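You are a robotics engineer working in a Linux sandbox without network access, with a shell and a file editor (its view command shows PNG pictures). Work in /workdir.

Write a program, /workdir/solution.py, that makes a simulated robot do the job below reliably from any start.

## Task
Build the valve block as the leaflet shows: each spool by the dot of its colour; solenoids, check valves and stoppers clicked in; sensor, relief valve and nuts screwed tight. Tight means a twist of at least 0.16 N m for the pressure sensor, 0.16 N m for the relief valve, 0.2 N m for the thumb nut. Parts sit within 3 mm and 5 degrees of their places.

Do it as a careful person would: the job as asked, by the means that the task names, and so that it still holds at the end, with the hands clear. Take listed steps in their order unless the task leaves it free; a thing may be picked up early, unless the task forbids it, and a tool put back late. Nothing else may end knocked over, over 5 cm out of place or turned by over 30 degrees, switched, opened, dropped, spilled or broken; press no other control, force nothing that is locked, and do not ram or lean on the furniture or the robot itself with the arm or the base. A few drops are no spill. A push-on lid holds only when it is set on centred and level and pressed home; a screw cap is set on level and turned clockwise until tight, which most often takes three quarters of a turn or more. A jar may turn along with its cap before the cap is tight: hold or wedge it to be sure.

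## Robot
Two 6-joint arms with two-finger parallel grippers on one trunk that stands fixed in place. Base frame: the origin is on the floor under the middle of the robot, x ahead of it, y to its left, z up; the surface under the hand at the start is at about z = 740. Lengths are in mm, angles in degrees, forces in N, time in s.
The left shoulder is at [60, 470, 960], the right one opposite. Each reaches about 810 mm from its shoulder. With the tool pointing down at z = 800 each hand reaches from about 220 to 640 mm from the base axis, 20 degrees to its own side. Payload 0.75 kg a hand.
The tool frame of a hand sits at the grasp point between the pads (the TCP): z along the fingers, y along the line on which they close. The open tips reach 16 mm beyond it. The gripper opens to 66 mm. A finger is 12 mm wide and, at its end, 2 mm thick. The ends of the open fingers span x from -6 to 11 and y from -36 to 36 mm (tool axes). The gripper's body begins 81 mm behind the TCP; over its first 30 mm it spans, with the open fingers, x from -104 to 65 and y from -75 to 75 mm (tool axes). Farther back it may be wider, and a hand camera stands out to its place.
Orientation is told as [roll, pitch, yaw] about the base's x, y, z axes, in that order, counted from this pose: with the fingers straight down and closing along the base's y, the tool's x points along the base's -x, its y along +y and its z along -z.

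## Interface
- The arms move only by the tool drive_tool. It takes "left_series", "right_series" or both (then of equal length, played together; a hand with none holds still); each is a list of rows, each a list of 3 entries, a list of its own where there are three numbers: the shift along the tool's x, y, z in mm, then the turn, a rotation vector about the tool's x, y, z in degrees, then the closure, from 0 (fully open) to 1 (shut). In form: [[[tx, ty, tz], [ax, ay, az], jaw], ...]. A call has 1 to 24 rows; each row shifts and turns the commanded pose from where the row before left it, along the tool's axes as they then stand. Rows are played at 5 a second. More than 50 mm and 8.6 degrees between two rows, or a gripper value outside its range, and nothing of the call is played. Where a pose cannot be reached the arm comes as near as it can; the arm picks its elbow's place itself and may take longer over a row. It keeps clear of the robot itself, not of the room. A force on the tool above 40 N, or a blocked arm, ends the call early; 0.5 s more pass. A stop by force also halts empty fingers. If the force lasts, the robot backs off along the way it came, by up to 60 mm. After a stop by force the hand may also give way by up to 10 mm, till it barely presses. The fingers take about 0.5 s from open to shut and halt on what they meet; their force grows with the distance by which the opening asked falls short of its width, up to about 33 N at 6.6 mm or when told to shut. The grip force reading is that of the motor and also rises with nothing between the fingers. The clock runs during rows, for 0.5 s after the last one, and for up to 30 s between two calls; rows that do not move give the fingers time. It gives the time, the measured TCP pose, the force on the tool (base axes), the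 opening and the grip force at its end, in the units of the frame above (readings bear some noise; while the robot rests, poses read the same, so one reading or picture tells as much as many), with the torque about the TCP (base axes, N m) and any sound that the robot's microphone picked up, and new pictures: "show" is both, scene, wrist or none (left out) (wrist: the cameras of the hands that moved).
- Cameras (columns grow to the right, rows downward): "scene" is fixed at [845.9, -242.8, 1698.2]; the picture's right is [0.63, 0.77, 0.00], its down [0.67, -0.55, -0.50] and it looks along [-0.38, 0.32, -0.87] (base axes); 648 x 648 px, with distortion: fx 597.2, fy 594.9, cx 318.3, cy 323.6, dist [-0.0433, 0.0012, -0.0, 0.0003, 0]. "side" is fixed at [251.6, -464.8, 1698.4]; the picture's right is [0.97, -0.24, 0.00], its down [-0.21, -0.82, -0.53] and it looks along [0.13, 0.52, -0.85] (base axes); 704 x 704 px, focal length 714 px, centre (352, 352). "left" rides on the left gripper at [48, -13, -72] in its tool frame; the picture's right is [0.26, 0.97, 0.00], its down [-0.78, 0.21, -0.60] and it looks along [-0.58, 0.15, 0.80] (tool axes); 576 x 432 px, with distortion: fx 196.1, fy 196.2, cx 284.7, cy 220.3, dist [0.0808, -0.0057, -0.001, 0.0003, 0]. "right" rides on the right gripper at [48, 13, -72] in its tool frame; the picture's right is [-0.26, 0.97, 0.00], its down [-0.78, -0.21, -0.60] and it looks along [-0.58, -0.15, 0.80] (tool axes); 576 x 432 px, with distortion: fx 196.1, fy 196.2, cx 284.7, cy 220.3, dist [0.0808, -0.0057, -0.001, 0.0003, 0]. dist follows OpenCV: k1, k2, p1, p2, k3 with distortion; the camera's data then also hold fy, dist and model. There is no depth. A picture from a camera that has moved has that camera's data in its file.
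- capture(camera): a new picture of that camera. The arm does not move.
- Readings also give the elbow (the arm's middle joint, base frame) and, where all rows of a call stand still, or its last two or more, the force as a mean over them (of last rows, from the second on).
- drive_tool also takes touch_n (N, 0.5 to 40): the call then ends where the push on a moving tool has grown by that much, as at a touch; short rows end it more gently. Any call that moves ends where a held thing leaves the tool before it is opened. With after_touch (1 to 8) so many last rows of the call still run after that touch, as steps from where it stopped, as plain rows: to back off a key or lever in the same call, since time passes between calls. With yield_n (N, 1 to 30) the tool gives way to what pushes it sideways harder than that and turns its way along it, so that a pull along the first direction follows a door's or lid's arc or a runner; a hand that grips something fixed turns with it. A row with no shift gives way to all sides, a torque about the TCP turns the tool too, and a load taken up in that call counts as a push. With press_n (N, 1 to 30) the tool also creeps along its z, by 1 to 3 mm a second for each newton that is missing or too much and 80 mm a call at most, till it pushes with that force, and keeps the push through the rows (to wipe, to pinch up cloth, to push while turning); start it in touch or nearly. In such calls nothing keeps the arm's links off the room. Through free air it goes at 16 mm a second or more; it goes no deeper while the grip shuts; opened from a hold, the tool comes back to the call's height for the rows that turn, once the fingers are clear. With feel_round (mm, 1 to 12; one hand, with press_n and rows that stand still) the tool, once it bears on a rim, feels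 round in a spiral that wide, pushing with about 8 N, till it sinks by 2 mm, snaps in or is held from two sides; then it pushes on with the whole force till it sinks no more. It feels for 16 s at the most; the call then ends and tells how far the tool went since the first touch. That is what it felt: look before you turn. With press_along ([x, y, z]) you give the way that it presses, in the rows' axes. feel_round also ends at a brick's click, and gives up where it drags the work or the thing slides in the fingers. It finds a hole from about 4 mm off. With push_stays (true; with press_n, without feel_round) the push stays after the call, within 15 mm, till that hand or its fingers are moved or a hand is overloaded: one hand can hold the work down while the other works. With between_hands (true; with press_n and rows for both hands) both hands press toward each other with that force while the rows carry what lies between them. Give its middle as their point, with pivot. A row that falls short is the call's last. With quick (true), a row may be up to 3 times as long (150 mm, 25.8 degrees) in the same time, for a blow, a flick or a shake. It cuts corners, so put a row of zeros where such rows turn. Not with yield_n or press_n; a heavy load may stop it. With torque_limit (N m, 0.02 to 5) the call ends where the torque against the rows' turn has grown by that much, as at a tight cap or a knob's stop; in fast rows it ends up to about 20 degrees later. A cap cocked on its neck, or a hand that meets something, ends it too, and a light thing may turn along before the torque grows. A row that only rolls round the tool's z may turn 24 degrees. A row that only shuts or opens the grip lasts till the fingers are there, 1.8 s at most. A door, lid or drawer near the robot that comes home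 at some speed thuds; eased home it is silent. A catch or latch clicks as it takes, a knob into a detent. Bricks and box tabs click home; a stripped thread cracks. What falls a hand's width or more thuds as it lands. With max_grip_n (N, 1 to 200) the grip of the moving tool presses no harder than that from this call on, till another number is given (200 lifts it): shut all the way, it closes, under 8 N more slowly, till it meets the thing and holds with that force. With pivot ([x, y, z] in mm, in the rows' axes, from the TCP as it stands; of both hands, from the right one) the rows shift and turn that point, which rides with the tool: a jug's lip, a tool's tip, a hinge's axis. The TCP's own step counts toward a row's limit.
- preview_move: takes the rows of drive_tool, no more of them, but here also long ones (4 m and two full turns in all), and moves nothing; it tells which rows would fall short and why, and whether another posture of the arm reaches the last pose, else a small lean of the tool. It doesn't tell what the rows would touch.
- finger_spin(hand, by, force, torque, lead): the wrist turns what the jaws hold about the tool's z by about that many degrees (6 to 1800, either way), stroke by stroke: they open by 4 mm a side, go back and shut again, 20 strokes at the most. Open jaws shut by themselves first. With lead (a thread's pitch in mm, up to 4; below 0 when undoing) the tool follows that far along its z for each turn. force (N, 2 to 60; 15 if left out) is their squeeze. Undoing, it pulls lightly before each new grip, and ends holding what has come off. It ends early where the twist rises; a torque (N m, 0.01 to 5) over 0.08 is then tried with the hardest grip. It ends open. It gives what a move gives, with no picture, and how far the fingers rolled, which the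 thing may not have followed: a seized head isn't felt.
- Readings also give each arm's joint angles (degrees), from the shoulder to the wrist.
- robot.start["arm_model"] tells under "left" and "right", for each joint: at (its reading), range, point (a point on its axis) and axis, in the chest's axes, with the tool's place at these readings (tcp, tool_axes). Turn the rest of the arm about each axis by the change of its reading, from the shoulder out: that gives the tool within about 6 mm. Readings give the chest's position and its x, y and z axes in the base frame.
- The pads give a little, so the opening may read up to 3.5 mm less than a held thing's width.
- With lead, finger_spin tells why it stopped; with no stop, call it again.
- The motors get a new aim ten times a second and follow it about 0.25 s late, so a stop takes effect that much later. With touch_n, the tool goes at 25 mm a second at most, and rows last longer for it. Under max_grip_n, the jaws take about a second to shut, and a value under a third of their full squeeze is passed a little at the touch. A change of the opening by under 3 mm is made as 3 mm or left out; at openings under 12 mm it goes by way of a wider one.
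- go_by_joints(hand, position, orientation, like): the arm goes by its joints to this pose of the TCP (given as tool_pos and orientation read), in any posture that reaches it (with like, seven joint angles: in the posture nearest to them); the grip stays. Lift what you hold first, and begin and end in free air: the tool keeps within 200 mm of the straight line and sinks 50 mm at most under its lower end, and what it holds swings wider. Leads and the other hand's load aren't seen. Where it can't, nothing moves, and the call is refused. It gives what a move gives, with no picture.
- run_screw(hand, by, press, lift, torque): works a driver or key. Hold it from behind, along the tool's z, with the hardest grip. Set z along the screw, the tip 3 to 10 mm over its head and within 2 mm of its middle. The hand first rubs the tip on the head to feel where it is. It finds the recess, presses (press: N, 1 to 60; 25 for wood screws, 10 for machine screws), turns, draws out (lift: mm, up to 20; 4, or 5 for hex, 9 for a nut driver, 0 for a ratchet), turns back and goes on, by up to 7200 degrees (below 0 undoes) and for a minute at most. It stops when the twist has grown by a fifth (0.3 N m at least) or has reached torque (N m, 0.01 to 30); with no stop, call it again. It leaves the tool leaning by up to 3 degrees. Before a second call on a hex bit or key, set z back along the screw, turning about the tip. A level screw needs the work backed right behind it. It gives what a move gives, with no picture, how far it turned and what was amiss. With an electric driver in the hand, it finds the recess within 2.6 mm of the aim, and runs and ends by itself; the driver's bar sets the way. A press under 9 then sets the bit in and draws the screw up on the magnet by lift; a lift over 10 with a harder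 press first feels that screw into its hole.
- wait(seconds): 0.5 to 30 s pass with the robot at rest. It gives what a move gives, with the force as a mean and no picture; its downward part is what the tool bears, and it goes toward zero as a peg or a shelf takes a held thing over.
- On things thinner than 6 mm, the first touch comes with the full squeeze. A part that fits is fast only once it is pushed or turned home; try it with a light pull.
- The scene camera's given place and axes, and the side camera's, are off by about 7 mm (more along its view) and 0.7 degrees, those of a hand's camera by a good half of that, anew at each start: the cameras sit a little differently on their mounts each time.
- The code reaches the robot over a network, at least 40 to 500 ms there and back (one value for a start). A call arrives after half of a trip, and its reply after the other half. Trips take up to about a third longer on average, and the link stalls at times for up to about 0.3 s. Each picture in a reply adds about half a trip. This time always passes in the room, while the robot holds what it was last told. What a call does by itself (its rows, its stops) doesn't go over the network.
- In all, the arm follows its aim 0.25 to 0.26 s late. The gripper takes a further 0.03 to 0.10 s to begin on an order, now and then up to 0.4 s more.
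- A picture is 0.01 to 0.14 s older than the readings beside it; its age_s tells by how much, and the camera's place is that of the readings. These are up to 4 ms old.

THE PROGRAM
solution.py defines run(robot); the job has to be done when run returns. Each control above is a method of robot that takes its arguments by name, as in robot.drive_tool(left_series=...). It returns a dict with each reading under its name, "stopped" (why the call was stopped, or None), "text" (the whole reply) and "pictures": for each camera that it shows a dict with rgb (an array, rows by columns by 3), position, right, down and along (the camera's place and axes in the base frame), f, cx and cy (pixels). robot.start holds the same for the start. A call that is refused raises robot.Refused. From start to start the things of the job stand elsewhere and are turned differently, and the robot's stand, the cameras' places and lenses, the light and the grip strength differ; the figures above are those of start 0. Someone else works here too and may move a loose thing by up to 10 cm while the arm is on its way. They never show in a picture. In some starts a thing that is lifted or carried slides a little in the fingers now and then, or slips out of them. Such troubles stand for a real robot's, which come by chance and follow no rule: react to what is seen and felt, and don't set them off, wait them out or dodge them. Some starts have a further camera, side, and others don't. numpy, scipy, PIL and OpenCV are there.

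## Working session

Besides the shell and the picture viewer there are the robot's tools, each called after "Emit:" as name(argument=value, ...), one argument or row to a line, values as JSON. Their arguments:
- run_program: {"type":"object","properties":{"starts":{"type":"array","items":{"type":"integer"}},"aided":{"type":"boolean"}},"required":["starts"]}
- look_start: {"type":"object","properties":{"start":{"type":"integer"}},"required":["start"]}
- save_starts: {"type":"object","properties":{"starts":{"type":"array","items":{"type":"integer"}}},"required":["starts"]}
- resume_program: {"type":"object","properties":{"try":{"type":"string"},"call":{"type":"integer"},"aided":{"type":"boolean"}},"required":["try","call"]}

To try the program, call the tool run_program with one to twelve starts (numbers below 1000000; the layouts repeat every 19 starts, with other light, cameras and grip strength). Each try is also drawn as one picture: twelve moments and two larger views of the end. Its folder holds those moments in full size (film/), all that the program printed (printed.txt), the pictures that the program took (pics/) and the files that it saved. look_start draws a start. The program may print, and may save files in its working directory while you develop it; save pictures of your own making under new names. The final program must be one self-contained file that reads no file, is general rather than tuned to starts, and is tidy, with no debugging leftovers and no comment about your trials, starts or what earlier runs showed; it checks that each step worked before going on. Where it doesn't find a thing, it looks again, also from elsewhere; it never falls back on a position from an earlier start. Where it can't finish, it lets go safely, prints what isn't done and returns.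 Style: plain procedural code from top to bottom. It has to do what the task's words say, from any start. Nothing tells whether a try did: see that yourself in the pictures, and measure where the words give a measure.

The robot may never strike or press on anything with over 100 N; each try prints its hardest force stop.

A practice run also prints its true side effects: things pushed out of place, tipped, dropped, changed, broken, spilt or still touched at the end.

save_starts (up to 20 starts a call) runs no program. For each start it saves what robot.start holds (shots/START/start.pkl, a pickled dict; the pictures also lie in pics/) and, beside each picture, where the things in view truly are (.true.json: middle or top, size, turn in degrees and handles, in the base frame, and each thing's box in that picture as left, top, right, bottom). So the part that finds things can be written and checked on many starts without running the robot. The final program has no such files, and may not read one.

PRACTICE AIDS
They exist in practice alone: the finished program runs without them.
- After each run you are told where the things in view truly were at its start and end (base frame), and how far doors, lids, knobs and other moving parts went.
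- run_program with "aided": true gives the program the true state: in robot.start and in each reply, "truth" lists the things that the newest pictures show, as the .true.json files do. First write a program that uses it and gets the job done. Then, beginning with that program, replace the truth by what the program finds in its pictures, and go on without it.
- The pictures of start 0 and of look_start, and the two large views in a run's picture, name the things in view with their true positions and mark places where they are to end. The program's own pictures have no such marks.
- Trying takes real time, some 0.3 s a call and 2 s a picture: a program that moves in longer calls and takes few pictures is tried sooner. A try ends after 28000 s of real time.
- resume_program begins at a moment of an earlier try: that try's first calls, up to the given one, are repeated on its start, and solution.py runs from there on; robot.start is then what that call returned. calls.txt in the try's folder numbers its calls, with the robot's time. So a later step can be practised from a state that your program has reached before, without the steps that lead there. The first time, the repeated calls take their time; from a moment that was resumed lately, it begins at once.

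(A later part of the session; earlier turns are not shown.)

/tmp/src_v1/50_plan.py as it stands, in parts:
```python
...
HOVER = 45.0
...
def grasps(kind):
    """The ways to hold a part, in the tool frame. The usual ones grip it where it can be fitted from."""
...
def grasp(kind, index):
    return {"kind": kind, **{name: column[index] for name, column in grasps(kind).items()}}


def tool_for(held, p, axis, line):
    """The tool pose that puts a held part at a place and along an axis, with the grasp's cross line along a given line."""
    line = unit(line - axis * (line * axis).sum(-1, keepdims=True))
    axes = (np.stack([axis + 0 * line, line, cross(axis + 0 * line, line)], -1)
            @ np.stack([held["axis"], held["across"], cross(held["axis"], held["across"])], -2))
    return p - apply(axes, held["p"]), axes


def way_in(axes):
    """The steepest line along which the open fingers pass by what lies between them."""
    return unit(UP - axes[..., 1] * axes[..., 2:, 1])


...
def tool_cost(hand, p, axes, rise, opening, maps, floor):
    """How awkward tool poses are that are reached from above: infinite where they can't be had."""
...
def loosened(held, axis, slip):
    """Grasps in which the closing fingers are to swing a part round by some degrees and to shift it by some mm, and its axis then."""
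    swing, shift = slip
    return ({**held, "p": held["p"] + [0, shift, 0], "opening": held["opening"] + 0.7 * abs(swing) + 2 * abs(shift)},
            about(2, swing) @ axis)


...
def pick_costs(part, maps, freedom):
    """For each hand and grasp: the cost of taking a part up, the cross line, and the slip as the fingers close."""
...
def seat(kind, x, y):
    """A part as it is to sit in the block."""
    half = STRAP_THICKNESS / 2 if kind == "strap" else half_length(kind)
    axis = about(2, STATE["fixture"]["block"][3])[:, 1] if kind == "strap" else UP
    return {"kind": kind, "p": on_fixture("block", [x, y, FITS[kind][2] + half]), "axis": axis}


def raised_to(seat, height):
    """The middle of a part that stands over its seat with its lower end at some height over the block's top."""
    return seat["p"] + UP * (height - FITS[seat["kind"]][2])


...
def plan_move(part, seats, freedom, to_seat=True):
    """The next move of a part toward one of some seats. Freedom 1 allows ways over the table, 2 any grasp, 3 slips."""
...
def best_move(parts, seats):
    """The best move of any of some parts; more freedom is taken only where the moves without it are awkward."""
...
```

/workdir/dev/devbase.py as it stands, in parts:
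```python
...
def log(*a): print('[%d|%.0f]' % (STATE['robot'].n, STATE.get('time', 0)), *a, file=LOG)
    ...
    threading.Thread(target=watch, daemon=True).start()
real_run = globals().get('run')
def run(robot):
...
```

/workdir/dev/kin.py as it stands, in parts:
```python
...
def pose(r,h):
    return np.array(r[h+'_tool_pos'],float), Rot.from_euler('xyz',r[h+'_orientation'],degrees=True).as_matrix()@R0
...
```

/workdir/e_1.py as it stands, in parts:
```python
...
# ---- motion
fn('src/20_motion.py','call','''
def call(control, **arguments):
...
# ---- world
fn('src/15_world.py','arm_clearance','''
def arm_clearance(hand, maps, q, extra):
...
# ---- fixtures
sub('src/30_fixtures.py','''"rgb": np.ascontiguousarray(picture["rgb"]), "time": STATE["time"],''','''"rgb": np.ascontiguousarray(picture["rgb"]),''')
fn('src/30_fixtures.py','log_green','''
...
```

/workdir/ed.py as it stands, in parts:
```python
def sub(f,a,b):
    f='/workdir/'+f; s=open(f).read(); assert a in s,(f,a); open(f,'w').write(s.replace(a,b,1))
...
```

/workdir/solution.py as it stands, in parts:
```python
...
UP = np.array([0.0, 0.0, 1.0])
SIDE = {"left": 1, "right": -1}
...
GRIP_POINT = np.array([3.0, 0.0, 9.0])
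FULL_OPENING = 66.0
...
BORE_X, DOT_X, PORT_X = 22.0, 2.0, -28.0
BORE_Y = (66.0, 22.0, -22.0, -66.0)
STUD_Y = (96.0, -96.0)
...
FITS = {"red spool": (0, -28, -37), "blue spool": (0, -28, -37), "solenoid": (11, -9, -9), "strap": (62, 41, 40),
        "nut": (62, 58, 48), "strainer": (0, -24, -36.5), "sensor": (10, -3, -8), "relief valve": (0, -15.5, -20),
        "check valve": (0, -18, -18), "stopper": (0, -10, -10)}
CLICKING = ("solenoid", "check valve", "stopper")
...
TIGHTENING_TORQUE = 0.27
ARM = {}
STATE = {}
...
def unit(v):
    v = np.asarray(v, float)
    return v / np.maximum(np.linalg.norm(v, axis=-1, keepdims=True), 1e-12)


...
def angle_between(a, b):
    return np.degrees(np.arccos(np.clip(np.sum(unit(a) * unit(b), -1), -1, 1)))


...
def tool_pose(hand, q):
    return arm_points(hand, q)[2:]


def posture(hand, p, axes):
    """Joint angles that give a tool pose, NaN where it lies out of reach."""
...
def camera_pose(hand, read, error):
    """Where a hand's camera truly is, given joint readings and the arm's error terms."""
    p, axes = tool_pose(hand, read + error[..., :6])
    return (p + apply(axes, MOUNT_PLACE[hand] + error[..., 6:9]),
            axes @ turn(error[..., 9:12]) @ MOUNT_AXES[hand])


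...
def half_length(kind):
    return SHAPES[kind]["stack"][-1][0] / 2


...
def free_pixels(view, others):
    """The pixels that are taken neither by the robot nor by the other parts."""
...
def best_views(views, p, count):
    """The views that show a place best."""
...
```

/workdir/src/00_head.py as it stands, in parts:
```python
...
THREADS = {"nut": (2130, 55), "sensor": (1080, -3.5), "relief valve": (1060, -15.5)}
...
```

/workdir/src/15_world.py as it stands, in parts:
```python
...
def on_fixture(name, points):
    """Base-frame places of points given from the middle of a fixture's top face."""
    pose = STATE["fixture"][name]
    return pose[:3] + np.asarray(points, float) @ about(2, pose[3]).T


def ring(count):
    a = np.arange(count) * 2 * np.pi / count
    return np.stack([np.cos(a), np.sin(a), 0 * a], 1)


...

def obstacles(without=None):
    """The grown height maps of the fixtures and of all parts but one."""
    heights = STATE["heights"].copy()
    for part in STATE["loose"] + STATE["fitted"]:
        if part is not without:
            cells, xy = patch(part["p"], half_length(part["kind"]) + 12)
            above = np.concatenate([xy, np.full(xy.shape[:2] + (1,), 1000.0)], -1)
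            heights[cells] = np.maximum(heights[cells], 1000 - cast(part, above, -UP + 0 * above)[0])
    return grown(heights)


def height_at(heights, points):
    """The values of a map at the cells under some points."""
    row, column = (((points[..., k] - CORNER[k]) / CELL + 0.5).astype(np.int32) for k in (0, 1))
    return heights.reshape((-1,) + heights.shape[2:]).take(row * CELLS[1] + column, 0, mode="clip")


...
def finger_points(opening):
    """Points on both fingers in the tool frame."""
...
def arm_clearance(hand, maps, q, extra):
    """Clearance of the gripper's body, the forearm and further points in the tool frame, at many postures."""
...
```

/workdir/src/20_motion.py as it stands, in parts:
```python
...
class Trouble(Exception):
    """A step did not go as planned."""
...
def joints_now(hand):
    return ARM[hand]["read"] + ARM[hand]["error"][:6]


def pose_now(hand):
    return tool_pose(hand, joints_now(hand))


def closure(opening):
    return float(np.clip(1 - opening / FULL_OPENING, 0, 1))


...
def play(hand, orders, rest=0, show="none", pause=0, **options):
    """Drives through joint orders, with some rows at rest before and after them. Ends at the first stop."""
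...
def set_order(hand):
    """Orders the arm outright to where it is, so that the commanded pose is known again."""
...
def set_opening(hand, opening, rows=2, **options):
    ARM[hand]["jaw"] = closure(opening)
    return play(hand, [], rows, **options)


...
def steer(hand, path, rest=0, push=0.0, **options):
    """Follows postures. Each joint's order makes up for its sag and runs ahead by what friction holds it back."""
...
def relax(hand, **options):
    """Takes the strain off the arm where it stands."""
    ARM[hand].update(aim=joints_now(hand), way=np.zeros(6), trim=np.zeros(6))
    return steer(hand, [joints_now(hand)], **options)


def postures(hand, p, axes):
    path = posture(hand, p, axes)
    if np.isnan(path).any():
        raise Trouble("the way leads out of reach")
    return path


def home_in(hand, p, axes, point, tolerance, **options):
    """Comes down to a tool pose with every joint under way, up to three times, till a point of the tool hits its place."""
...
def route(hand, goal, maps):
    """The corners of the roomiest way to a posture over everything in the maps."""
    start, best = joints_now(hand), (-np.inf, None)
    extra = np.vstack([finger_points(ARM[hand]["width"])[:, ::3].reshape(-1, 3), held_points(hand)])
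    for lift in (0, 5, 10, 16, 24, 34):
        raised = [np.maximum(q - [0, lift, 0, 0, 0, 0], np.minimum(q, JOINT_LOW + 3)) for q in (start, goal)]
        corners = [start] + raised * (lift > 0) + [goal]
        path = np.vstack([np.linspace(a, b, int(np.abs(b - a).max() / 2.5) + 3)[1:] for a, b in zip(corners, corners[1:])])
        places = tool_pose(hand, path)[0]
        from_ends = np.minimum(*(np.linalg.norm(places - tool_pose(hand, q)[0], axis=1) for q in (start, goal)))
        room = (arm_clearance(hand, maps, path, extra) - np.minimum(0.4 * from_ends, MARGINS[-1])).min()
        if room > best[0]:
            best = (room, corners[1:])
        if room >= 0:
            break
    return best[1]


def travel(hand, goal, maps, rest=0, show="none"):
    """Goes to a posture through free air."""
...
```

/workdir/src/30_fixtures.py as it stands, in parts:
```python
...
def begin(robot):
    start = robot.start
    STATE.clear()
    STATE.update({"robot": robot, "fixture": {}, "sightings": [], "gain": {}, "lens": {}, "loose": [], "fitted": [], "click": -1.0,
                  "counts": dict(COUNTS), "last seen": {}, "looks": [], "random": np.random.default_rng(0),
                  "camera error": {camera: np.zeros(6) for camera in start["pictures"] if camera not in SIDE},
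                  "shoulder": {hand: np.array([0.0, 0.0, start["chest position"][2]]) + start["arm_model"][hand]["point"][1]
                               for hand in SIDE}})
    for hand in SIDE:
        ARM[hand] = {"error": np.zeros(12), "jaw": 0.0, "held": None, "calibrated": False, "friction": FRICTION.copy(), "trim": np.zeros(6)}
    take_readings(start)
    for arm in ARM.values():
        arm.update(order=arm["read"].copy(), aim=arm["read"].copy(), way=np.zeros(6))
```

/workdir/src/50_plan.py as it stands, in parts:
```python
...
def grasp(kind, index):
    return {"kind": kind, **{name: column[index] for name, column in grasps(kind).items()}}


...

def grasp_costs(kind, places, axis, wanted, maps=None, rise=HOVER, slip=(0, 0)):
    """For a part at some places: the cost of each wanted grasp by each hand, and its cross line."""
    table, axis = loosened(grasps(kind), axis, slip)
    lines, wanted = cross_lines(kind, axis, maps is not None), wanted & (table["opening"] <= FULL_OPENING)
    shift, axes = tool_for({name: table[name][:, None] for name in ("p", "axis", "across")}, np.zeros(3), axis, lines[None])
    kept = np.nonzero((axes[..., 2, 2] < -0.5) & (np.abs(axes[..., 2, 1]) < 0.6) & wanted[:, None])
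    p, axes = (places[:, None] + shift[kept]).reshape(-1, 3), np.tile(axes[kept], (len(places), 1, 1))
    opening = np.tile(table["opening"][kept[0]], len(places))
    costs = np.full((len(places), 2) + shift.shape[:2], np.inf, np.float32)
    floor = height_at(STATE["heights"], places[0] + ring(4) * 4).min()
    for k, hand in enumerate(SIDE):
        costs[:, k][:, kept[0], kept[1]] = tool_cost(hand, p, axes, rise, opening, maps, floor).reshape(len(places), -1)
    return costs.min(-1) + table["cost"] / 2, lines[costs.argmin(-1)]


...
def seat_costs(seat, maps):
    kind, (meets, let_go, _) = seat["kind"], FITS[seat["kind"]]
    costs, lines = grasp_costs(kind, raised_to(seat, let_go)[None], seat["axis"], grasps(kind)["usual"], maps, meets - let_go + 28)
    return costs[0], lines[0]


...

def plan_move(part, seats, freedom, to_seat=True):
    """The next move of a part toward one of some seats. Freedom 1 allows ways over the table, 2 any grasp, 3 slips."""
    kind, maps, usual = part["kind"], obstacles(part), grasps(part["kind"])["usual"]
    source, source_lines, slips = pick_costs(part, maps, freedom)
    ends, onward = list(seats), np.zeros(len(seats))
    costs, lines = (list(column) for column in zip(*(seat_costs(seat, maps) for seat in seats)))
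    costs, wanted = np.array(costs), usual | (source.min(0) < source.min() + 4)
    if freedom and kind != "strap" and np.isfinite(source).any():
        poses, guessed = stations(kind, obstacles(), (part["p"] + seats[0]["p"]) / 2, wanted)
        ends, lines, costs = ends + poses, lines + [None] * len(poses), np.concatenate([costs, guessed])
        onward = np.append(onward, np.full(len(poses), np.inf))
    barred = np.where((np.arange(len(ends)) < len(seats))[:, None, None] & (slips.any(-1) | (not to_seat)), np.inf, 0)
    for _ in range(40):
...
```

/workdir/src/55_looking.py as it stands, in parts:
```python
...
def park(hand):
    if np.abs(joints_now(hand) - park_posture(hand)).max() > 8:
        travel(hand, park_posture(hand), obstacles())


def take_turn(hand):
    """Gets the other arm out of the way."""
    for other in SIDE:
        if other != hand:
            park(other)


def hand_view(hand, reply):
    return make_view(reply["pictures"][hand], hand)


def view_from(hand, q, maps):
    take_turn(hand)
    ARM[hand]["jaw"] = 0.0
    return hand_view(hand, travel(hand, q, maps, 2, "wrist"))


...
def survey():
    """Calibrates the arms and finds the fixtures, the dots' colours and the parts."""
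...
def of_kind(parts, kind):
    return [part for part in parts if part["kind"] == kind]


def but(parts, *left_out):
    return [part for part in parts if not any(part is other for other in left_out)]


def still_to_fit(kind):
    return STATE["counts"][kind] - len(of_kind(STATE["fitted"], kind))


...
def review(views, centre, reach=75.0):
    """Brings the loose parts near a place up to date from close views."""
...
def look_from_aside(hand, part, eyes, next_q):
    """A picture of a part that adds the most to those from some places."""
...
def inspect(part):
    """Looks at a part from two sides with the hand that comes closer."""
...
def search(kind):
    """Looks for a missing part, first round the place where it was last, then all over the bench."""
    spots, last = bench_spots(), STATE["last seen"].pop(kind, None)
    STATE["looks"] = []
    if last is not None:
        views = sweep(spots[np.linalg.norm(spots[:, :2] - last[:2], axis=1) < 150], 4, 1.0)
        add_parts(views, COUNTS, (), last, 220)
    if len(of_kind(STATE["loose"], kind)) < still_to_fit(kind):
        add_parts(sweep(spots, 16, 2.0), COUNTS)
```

```bash
cd /workdir; cat > e_3.py <<'EOF'
from ed import *
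sub('src/20_motion.py','''finger_points(ARM[hand]["width"])[:, ::3]''','''finger_points(max(ARM[hand]["width"], FULL_OPENING * (1 - ARM[hand]["jaw"])))[:, ::3]''')
sub('src/15_world.py','''def obstacles(without=None):
    """The grown height maps of the fixtures and of all parts but one."""''','''def obstacles(without=None, further=()):
    """The grown height maps of the fixtures, of all parts but one, and of some further ones."""''')
sub('src/15_world.py','''STATE["loose"] + STATE["fitted"]:''','''STATE["loose"] + STATE["fitted"] + list(further):''')
sub('src/30_fixtures.py','''"looks": [],''','''"looks": [], "failed": {}, "searches": 0,
                 ''')
sub('src/50_plan.py','''    return {"kind": kind, **{name''','''    return {"kind": kind, "index": index, **{name''')
sub('src/50_plan.py','''    return costs[0], lines[0]
''','''    return costs[0] + STATE["failed"].get(kind, 0), lines[0]


def blame(hand, held):
    """Further costs for a grasp that failed and for those like it."""
    alike = angle_between(grasps(held["kind"])["axis"], held["axis"]) < 20
    return 1 + 3.0 * np.outer([other == hand for other in SIDE], alike)
''')
sub('src/50_plan.py','''def plan_move(part, seats, freedom, to_seat=True):''','''def plan_move(part, seats, freedom, to_seat=True, holder=None):''')
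sub('src/50_plan.py','''    source, source_lines, slips = pick_costs(part, maps, freedom)
''','''    if holder is None:
        source, source_lines, slips = pick_costs(part, maps, freedom)
    else:
        source, source_lines, slips = np.full((2, len(usual)), np.inf), np.zeros((2, len(usual), 3)), np.zeros((2, len(usual), 2))
        source[list(SIDE).index(holder), ARM[holder]["held"]["index"]] = 0
''')
sub('src/55_looking.py','''def view_from(hand, q, maps):
    take_turn(hand)
    ARM[hand]["jaw"] = 0.0
''','''def view_from(hand, q, maps, opening=FULL_OPENING):
    take_turn(hand)
    ARM[hand]["jaw"] = closure(opening)
''')
EOF
python3 e_3.py
cat > src/60_handling.py <<'EOF'


# ---------------------------------------------------------------- taking up and putting down

def height_over(hand, p):
    return pose_now(hand)[0][2] - p[2]


def grasp_pose(move):
    """The grasp of a move with the tool pose for it, from where the part is now thought to be."""
    part = move["part"]
    held, axis = loosened(grasp(part["kind"], move["grasp"]), part["axis"], move["slip"])
    return (held,) + tool_for(held, part["p"], axis, move["line"])


def pick_cost(move):
    (held, p, axes), part = grasp_pose(move), move["part"]
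    return tool_cost(move["hand"], p[None], axes[None], HOVER, held["opening"][None], obstacles(part), floor_under(part["p"]))[0]


def look_before(move):
    """Goes over the part of a move and measures it and its neighbours. Tells whether the move still holds."""
    hand, part = move["hand"], move["part"]
    (held, p, axes), cost, before = grasp_pose(move), pick_cost(move), dict(part)
    hover = postures(hand, p + way_in(axes) * HOVER, axes)
    set_order(hand)
    views = [view for view in best_views(STATE["looks"], part["p"], 2) if np.linalg.norm(view["p"] - part["p"]) < 260]
    eye = camera_pose(hand, hover - ARM[hand]["error"][:6], ARM[hand]["error"])[0]
    if not any(angle_between(view["p"] - part["p"], eye - part["p"]) > 30 for view in views):
        views += look_from_aside(hand, part, [eye], hover)
    roomy = arm_clearance(hand, obstacles(), hover[None], finger_points(FULL_OPENING))[0] >= 8
    views.append(view_from(hand, hover, obstacles(), FULL_OPENING if roomy else held["opening"]))
    review(views, part["p"])
    there = any(other is part for other in STATE["loose"])
    STATE["looks"] = views if there else []
    return (there and np.linalg.norm(part["p"] - before["p"]) < 20 and angle_between(part["axis"], before["axis"]) < 12
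            and pick_cost(move) < cost + 2.5)


def sink(hand, p, axes, way):
    """Goes the last bit down to a tool pose. Gives the height at which the tool stays over it."""
    above = max(height_over(hand, p), 1.0) / way[2]
    steer(hand, postures(hand, p + way * np.outer([0.7, 0.4, 0.2, 0.07, 0], above), axes))
    extra = 0.0
    for _ in range(2):
        if height_over(hand, p) > 0.8:
            extra += min(height_over(hand, p), 2.5)
            steer(hand, postures(hand, (p - UP * extra)[None], axes))
    return height_over(hand, p)


def withdraw(hand, height=HOVER, **options):
    """Lifts the tool clear of what lies between the fingers."""
    p, axes = pose_now(hand)
    path = posture(hand, p + way_in(axes) * np.outer([0.05, 0.12, 0.25, 0.45, 0.7, 1], height), axes)
    path = path[~np.isnan(path).any(1)]
    return steer(hand, path if len(path) else [joints_now(hand) - [0, 5, 0, 0, 0, 0]], **options)


def still_held(hand):
    if abs(ARM[hand]["width"] - ARM[hand]["held"]["grip"]) > 3.5:
        raise Trouble("the %s slipped in the fingers" % ARM[hand]["held"]["kind"])


def take_up(move):
    """Grips the part of a move and lifts it."""
    hand, part = move["hand"], move["part"]
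    held, p, axes = grasp_pose(move)
    ARM[hand]["jaw"], STATE["looks"] = closure(held["opening"]), []
    part.update(sure=False, failed=part.get("failed", 0) + blame(hand, held))
    home_in(hand, p + way_in(axes) * 17, axes, GRIP_POINT, 1.8)
    if sink(hand, p, axes, way_in(axes)) > 3.5:
        withdraw(hand)
        raise Trouble("the fingers did not get down beside the " + part["kind"])
    p, axes = pose_now(hand)
    set_opening(hand, 0, 3)
    if not -7 < ARM[hand]["width"] - held["width"] < 4 or ARM[hand]["width"] < 3:
        set_opening(hand, max(held["opening"], ARM[hand]["width"] + 7), 2)
        withdraw(hand)
        raise Trouble("the fingers missed the " + part["kind"])
    if not any(move["slip"]) and not held["axis"][1]:
        held.update(p=axes.T @ (part["p"] - p) * [1, 0, 1], axis=unit(axes.T @ part["axis"] * [1, 0, 1]))
    ARM[hand]["held"] = {**held, "p": held["p"] * [1, 0, 1], "grip": ARM[hand]["width"], "origin": part, "line": move["line"]}
    STATE["loose"] = but(STATE["loose"], part)
    withdraw(hand, rest=1, show="wrist")
    still_held(hand)


def let_go(hand, **options):
    relax(hand)
    set_opening(hand, max(ARM[hand]["held"]["width"], ARM[hand]["width"]) + 7.5, 2)
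    ARM[hand]["held"] = None
    return withdraw(hand, **options)


def lower(hand, p, axes, goal, push=0.0, step=3.0):
    """Leads the tool straight down to a height over p, with a push that grows on the way. Gives the height reached."""
    height = max(height_over(hand, p), goal)
    count = max(int((height - goal) / step) + 1, 3 if push else 1)
    share = np.arange(1, count + 1) / count
    steer(hand, postures(hand, p + np.outer(height + share * (goal - height), UP), axes), push=push * share)
    return height_over(hand, p)


def put_down(hand, end, line):
    """Sets the held part down on the bench."""
    p, axes = tool_for(ARM[hand]["held"], end["p"], end["axis"], line)
    travel(hand, postures(hand, p + UP * HOVER, axes), obstacles(), 1, "wrist")
    steer(hand, postures(hand, p + np.outer([30, 18, 11, 7], UP), axes))
    if ARM[hand]["width"] < 2.5:
        raise Trouble("the %s fell out of the fingers" % end["kind"])
    if lower(hand, p, axes, -3) < -1.5:
        lower(hand, p, axes, -5.5)
    STATE["loose"] = STATE["loose"] + [{"kind": end["kind"], "p": end["p"], "axis": end["axis"], "share": 0.6, "sure": False}]
    let_go(hand)


def clear_hands(seats):
    """After trouble: sets down what a hand still holds, or looks for what it has lost."""
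    for hand, arm in ARM.items():
        held, (p, axes) = arm["held"], pose_now(hand)
        if held is None:
            continue
        part = {"kind": held["kind"], "p": p + axes @ held["p"], "axis": axes @ held["axis"]}
        if arm["width"] < 2.5:
            arm["held"], STATE["last seen"][held["kind"]] = None, part["p"]
            withdraw(hand)
            search(held["kind"])
        else:
            move = plan_move(part, of_kind(seats, held["kind"]), 1, False, hand)
            put_down(hand, *((move["end"], move["end line"]) if np.isfinite(move["cost"]) else (held["origin"], held["line"])))


# ---------------------------------------------------------------- fitting

def feel_for_hole(hand, p, axes, force):
    """Lets the arm feel round for a hole. Gives the place p, shifted to where it found one."""
    relax(hand)
    if not play(hand, [], 3, press_n=force, feel_round=4, press_along=(axes.T @ -UP).tolist())["stopped"]:
        set_order(hand)
    return np.append(pose_now(hand)[0][:2], p[2])


def lead_in(hand, kind, p, axes):
    """Leads the held part from over its hole down to where it is let go. Tells whether it got there."""
    (meets, release, _), began = FITS[kind], STATE["time"]
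    for depth in sorted({max(meets - 5, release), max(min(meets - 5, -5), release)}, reverse=True):
        if lower(hand, p, axes, depth - 1) > depth + 2 and lower(hand, p, axes, depth - 1, 5) > depth + 2 and STATE["click"] <= began:
            p = feel_for_hole(hand, p, axes, 10)
            if height_over(hand, p) > depth + 2.5 and STATE["click"] <= began:
                return False
    if kind in CLICKING:
        for push in (8, 18, 24, 30, 36):
            if STATE["click"] <= began and ARM[hand]["width"] > 2.5:
                lower(hand, p, axes, max(release - 2, height_over(hand, p) - (14 if push < 10 else 4)), push, 4)
        return STATE["click"] > began
    for push in (0, 4, 8):
        if height_over(hand, p) > release + 1.5:
            lower(hand, p, axes, max(release - 0.5, height_over(hand, p) - 14), push, 5)
    return height_over(hand, p) < release + 4


def looks_seated(seat, views):
    part = rated(seat, [free_pixels(view, STATE["loose"]) for view in views])
    return part["share"] > -9 or part["seen"] < 0.04


def put_in(hand, seat, line):
    """Brings the held part over its seat and leads it in."""
    held, kind, meets = ARM[hand]["held"], seat["kind"], FITS[seat["kind"]][0]
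    p, axes = tool_for(held, raised_to(seat, 0), seat["axis"], line)
    travel(hand, postures(hand, p + UP * (meets + 26), axes), obstacles(), 1, "wrist")
    still_held(hand)
    tip = held["p"] - held["axis"] * half_length(kind) * (kind != "strap")
    home_in(hand, p + UP * (meets + 5), axes, tip, 0.9)
    if not lead_in(hand, kind, p, axes):
        STATE["failed"][kind] = STATE["failed"].get(kind, 0) + blame(hand, held)
        withdraw(hand, max(meets + 26 - height_over(hand, p), 10))
        raise Trouble("the %s did not go in" % kind)
    part = {**seat, "seat": seat, "done": kind not in THREADS, "turned": 0.0}
    part["p"] = raised_to(seat, THREADS[kind][1]) if kind in THREADS else seat["p"]
    STATE["fitted"].append(part)
    if not looks_seated(part, [hand_view(hand, let_go(hand, rest=1, show="wrist"))]):
        take_back(part)


def take_back(part):
    STATE["fitted"] = but(STATE["fitted"], part)
    STATE["last seen"][part["kind"]] = part["p"]
    search(part["kind"])
    raise Trouble("the %s is not in its seat" % part["kind"])


def turning_grasp(part):
    """The hand, grasp and cross lines, in clockwise order, for the longest easy stroke round an upright part."""
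    kind, maps, best = part["kind"], obstacles(part), (np.inf,)
    table, lines = grasps(kind), ring(48)[::-1]
    for index in np.nonzero(table["usual"] & (table["axis"][:, 2] < -0.75) & (table["cost"] == 0))[0]:
        held = grasp(kind, index)
        held["p"] = held["p"] - [3.5, 0, 0]
        p, axes = tool_for(held, part["p"], UP, lines)
        for hand in SIDE:
            costs = tool_cost(hand, p, axes, 25, np.full(len(p), held["width"] + 7.5), maps, STATE["fixture"]["block"][2])
            q = posture(hand, p, axes)
            for count in (37, 31, 25, 22, 19, 16, 13, 10, 7):
                runs = (np.arange(len(p))[:, None] + np.arange(count)) % len(p)
                smooth = np.nan_to_num(np.abs(np.diff(q[runs], axis=1)), nan=99).max((1, 2)) < 25
                total = np.where(smooth, costs[runs].max(1) + 75 / count + abs(held["axis"][0]) * 12, np.inf)
                if total.min() < best[0]:
                    best = (total.min(), hand, held, lines[runs[total.argmin()]])
    if not np.isfinite(best[0]):
        raise Trouble("no hand can turn the " + kind)
    return best[1:]


def screw_tight(part):
    """Turns a part clockwise, stroke by stroke, till the twist stops two strokes running."""
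    kind, (hand, held, lines) = part["kind"], turning_grasp(part)
    (whole, takes), stroke, opening, tight = THREADS[kind], 7.5 * (len(lines) - 1), held["width"] + 7.5, 0
    p, axes = tool_for(held, part["p"], UP, lines[0])
    take_turn(hand)
    ARM[hand]["jaw"] = closure(opening)
    travel(hand, postures(hand, p + UP * HOVER, axes), obstacles())
    home_in(hand, p + UP * 20, axes, GRIP_POINT, 1.0)
    sink(hand, p, axes, UP)
    for _ in range(int(1.7 * whole / stroke) + 4):
        part["p"] = raised_to(part["seat"], np.interp(part["turned"] + stroke / 2, [0, whole], [takes, FITS[kind][2]]))
        path = postures(hand, *tool_for(held, part["p"] - UP * 1.2, UP, lines))
        quick = bool(part["turned"] + stroke + 90 < whole and not tight)
        ARM[hand]["jaw"] = 1.0
        reply = steer(hand, path[3::3] if quick else path[1:], pause=1, quick=quick, torque_limit=TIGHTENING_TORQUE)
        gripped, reached = ARM[hand]["width"] > held["width"] - 6, np.abs(path - joints_now(hand)).max(1).argmin()
        twisted = "torque" in str(reply["stopped"]) or reply[hand + "_wrist_torque"][2] > TIGHTENING_TORQUE
        part["turned"], tight = part["turned"] + 7.5 * reached, tight + 1 if twisted else 0
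        ARM[hand]["jaw"] = closure(opening)
        if tight == 2 or not gripped:
            break
        steer(hand, path[:reached + 1:3][::-1], pause=1, quick=True)
    set_opening(hand, opening, 2)
    view = hand_view(hand, withdraw(hand, rest=1, show="wrist"))
    if not looks_seated(part, [view]) or not gripped:
        take_back(part)
    if tight < 2:
        raise Trouble("the %s does not get tight" % kind)
    part.update(p=part["seat"]["p"], done=True)
EOF
cat > src/70_main.py <<'EOF'


# ---------------------------------------------------------------- the job

def leaflet_steps():
    """The seats in the order of the leaflet, in groups of one kind."""
    steps = [[seat(kind, BORE_X, y) for y in BORE_Y if STATE["dots"][y] == kind] for kind in ("red spool", "blue spool")]
    steps += [[seat("solenoid", BORE_X, y) for y in BORE_Y], [seat("strap", BORE_X, 0)], [seat("nut", BORE_X, y) for y in STUD_Y]]
    steps += [[seat(kind, PORT_X, y) for y in ys] for kind, ys in (
        ("strainer", [90]), ("sensor", [90]), ("relief valve", [-90]), ("check valve", [54, -54]), ("stopper", [18, -18]))]
    return [seats for seats in steps if seats]


def carry_out(move):
    if look_before(move):
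        take_up(move)
        (put_in if move["to seat"] else put_down)(move["hand"], move["end"], move["end line"])


def shut_in(part, steps):
    """Whether the parts that are fitted before a part would make it hard to take up."""
    upto = [seats[0]["kind"] for seats in steps].index(part["kind"])
    if part["p"][0] < STATE["fixture"]["block"][0] + 30 or "spool" in part["kind"]:
        return False
    later = obstacles(part, [seat for seats in steps[:upto + 1] for seat in seats])
    if pick_costs(part, later, 1)[0].min() < 8:
        return False
    now, cost = pick_costs(part, obstacles(part), 3)[0].min(), pick_costs(part, later, 3)[0].min()
    return cost > max(8, now + 2)


def fetch_early(steps):
    """Brings the parts that the growing assembly would shut in to a free place."""
    all_seats, passed = sum(steps, []), []
    for _ in range(40):
        try:
            clear_hands(all_seats)
            parts = [part for part in but(STATE["loose"], *passed) if of_kind(all_seats, part["kind"])]
            if not parts:
                return
            move = plan_move(parts[0], of_kind(all_seats, parts[0]["kind"]), 3, False) if shut_in(parts[0], steps) else {"cost": np.inf}
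            if np.isfinite(move["cost"]):
                carry_out(move)
            else:
                passed.append(parts[0])
        except Trouble as trouble:
            print("Trying again:", trouble)


def make_room(parts, seats):
    raise Trouble("no way to take up the " + parts[0]["kind"])


def advance(seats):
    """Does the next thing that brings a part nearer to one of some empty seats."""
    kind = seats[0]["kind"]
    parts = of_kind(STATE["loose"], kind)
    if not parts:
        return search(kind)
    move, unsure = best_move(parts, seats), [part for part in parts if not part["sure"]]
    if np.isfinite(move["cost"]):
        carry_out(move)
    elif unsure:
        inspect(unsure[0])
    else:
        make_room(parts, seats)


def do_step(seats, all_seats):
    """Fills some seats, with a limited number of attempts. Tells whether that worked."""
    for _ in range(10 + 6 * len(seats)):
        empty = but(seats, *[part["seat"] for part in STATE["fitted"]])
        untight = [part for part in STATE["fitted"] if not part["done"]]
        if not empty and not untight:
            return True
        try:
            clear_hands(all_seats)
            if untight:
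                screw_tight(untight[0])
            else:
                advance(empty)
        except Trouble as trouble:
            print("Trying again:", trouble)
    return False


def finish(all_seats):
    """Sets down what is still held and takes the hands away."""
    for _ in range(3):
        try:
            clear_hands(all_seats)
            for hand in SIDE:
                park(hand)
            return
        except Trouble as trouble:
            print("Trying again:", trouble)


def run(robot):
    begin(robot)
    try:
        survey()
    except Trouble as trouble:
        print("Nothing is fitted:", trouble)
        return
    steps = leaflet_steps()
    all_seats = sum(steps, [])
    fetch_early(steps)
    for seats in steps:
        if not do_step(seats, all_seats):
            break
    finish(all_seats)
    left = but(all_seats, *[part["seat"] for part in STATE["fitted"] if part["done"]])
    print("Not done: " + ", ".join(seat["kind"] for seat in left) if left else "The valve block is built.")
EOF
python3 - <<'EOF'
from ed import *
sub('src/50_plan.py','''def grasp_costs(''','''def floor_under(p):
    return height_at(STATE["heights"], p + ring(4) * 4).min()


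def grasp_costs(''')
sub('src/50_plan.py','''    floor = height_at(STATE["heights"], places[0] + ring(4) * 4).min()
''','''    floor = floor_under(places[0])
''')
sub('src/55_looking.py','''    if len(of_kind(STATE["loose"], kind)) < still_to_fit(kind):
        add_parts''','''    if len(of_kind(STATE["loose"], kind)) < still_to_fit(kind) and STATE["searches"] < 4:
        STATE["searches"] += 1
        add_parts''')
EOF
cat > dev/trace.py <<'EOF'
# dev only: logs the handling steps
import os, resource
NAMES = {'shift solenoid': 'solenoid', 'oil strainer': 'strainer', 'port stopper': 'stopper', 'thumb nut': 'nut', 'pressure sensor': 'sensor', 'retaining strap': 'strap'}
def tru(r):
    B = STATE['fixture'].get('block')
    if B is None or not r.get('truth'): return
    B0 = np.array([round((B[0] - 45) / 50) * 50 + 45, round(B[1] / 50) * 50, 797.])
    STATE['truth'] = [(NAMES.get(t['name'], t['name']), on_fixture('block', np.array(t['centre']) - B0), t['tilt'], t['yaw']) for t in r['truth']]
    return True
def vs_truth(kind, p):
    c = [t for t in STATE.get('truth', []) if t[0] == kind and np.linalg.norm(t[1] - p) < 40]
    if not c: return 'nt'
    t = min(c, key=lambda t: np.linalg.norm(t[1] - p)); return 'e %s t%d y%d' % (f1(t[1] - p), t[2], t[3])
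def f1(a): return ','.join('%.1f' % x for x in a)
def f0(a): return ','.join('%.0f' % x for x in a)
DEPTH = [0]
def short(a):
    if isinstance(a, dict):
        if 'hand' in a and 'grasp' in a:
            g = grasp(a['part']['kind'], a['grasp']); return '<%s %s %s b%.0f%s%s cost %.0f/%.0f -> %s %s>' % (a['hand'], g['kind'], f0(a['part']['p']), np.degrees(np.arctan2(g['axis'][0], -g['axis'][2])), 'E' if g['axis'][1] else '' if g['usual'] else '*', a['slip'] if a['slip'].any() else '', a['pick cost'], a['cost'], 'seat' if a['to seat'] else 'table', f0(a['end']['p']))
        if 'kind' in a: return '<%s %s t%.0f y%.0f%s%s>' % (a['kind'], f0(a['p']), angle_between(a['axis'], UP), np.degrees(np.arctan2(a['axis'][1], a['axis'][0])), ' sh%.2f' % a['share'] if 'share' in a else '', ' sn%.2f' % a['seen'] if 'seen' in a else '')
        if 'cost' in a: return 'NO MOVE'
        return ''
    if isinstance(a, np.ndarray): return f1(a) if a.size < 7 else ''
    if isinstance(a, (float, np.floating)): return '%.1f' % a
    if isinstance(a, (list, tuple)): return '[%s]' % ' '.join(map(short, a)) if len(a) < 3 and a and short(a[0]) else '[%d]' % len(a)
    return str(a)
def slim(parts): return [{n: p[n] for n in ('kind', 'p', 'axis', 'share', 'sure', 'done') if n in p} for p in parts]
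def traced(name):
    f = globals()[name]
    def g(*a, **k):
        log(' ' * DEPTH[0] + name, *[s for s in map(short, a) if s]); DEPTH[0] += 1; STATE['robot'].note = dict(STATE['robot'].note, **{name: 1}); t = time.process_time()
        try: r = f(*a, **k)
        except Trouble as e:
            if not getattr(e, 'logged', 0): log(' ' * DEPTH[0] + 'TROUBLE', e); e.logged = 1
            raise
        finally: DEPTH[0] -= 1; CPU[name] = CPU.get(name, 0) + time.process_time() - t
        if short(r) and r is not None: log(' ' * DEPTH[0] + ' =', name, short(r), vs_truth(r['kind'], r['p']) if isinstance(r, dict) and 'kind' in r else '')
        if name in ('survey', 'search'):
            for p in STATE['loose']: log('   loose', short(p))
        if name == 'survey': pickle.dump((ARM, {k: v for k, v in STATE.items() if k != 'robot' and not isinstance(k, tuple) and k not in ('colour table', 'looks')}), open('cal.pkl', 'wb')); log('rss', resource.getrusage(0).ru_maxrss // 1024, STATE['dots'], STATE['fixture'], STATE['leaflet'])
        return r
    globals()[name] = g
CPU = {}
_call = call
def call(control, **k):
    hand = k.get('hand') or ('left' if 'left_series' in k else 'right' if 'right_series' in k else None)
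    if hand and k.get('show', 'none') != 'none': STATE['robot'].note = dict(STATE['robot'].note, held=ARM[hand]['held'] and {n: v for n, v in ARM[hand]['held'].items() if n != 'origin'}, loose=slim(STATE['loose']), fitted=slim(STATE['fitted']))
    r = _call(control, **k); fresh = tru(r)
    if hand:
        a = ARM[hand]; P, A = pose_now(hand); p, x = tool_pose(hand, a['aim']); B = STATE['fixture'].get('block', np.zeros(4)); h = a['held']
        log(' ' * DEPTH[0] + '.', hand[0], len(k.get(hand + '_series', [])), f1(P - B[:3]), 'm', f1(P - p), 'F', f0(a['force']), 'T%.2f' % a['torque'][2], 'w%.1f' % a['width'], str(r['stopped'])[:90] if r['stopped'] else '', 'SHORT' if 'short by' in r['text'] else '', r.get('heard') or '', 'PIC' if r.get('pictures') else '',
            vs_truth(h['kind'], P + A @ h['p']) if fresh and h else vs_truth(STATE['fitted'][-1]['kind'], STATE['fitted'][-1]['p']) if fresh and STATE['fitted'] and np.linalg.norm(STATE['fitted'][-1]['p'] - P) < 90 else '')
    return r
_rated = rated
def rated(part, views):
    r = _rated(part, views)
    if 'seat' in part: log(' ' * DEPTH[0] + 'SEATED', short(r))
    return r
_measure = measure
def measure(part, views, others):
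    r = _measure(part, views, others)
    if 'dots' in STATE and STATE['robot'].n > STATE.setdefault('n survey', STATE['robot'].n): log(' ' * DEPTH[0] + 'measure', short(r), len(views), vs_truth(r['kind'], r['p']))
    return r
for _n in [n for n in 'survey fetch_early do_step best_move look_before take_up put_down put_in feel_for_hole lead_in screw_tight turning_grasp search inspect review make_room poke check_hold press_home final_check'.split() if n in globals()]: traced(_n)
_finish = finish
def finish(*a):
    _finish(*a); log('END rss', resource.getrusage(0).ru_maxrss // 1024, {k: round(v) for k, v in CPU.items()})
real_run = run_src
EOF
python3 - <<'EOF'
from ed import *
sub('dev/devbase.py',"real_run = globals().get('run')","run_src = globals().get('run')")
EOF
echo "" > dev/e0.py; python3 mk.py e0.py; python3 -m pyflakes solution.py 2>/dev/null | head; python3 -c "import ast;ast.parse(open('solution.py').read())"
```

```text
(no output)
```

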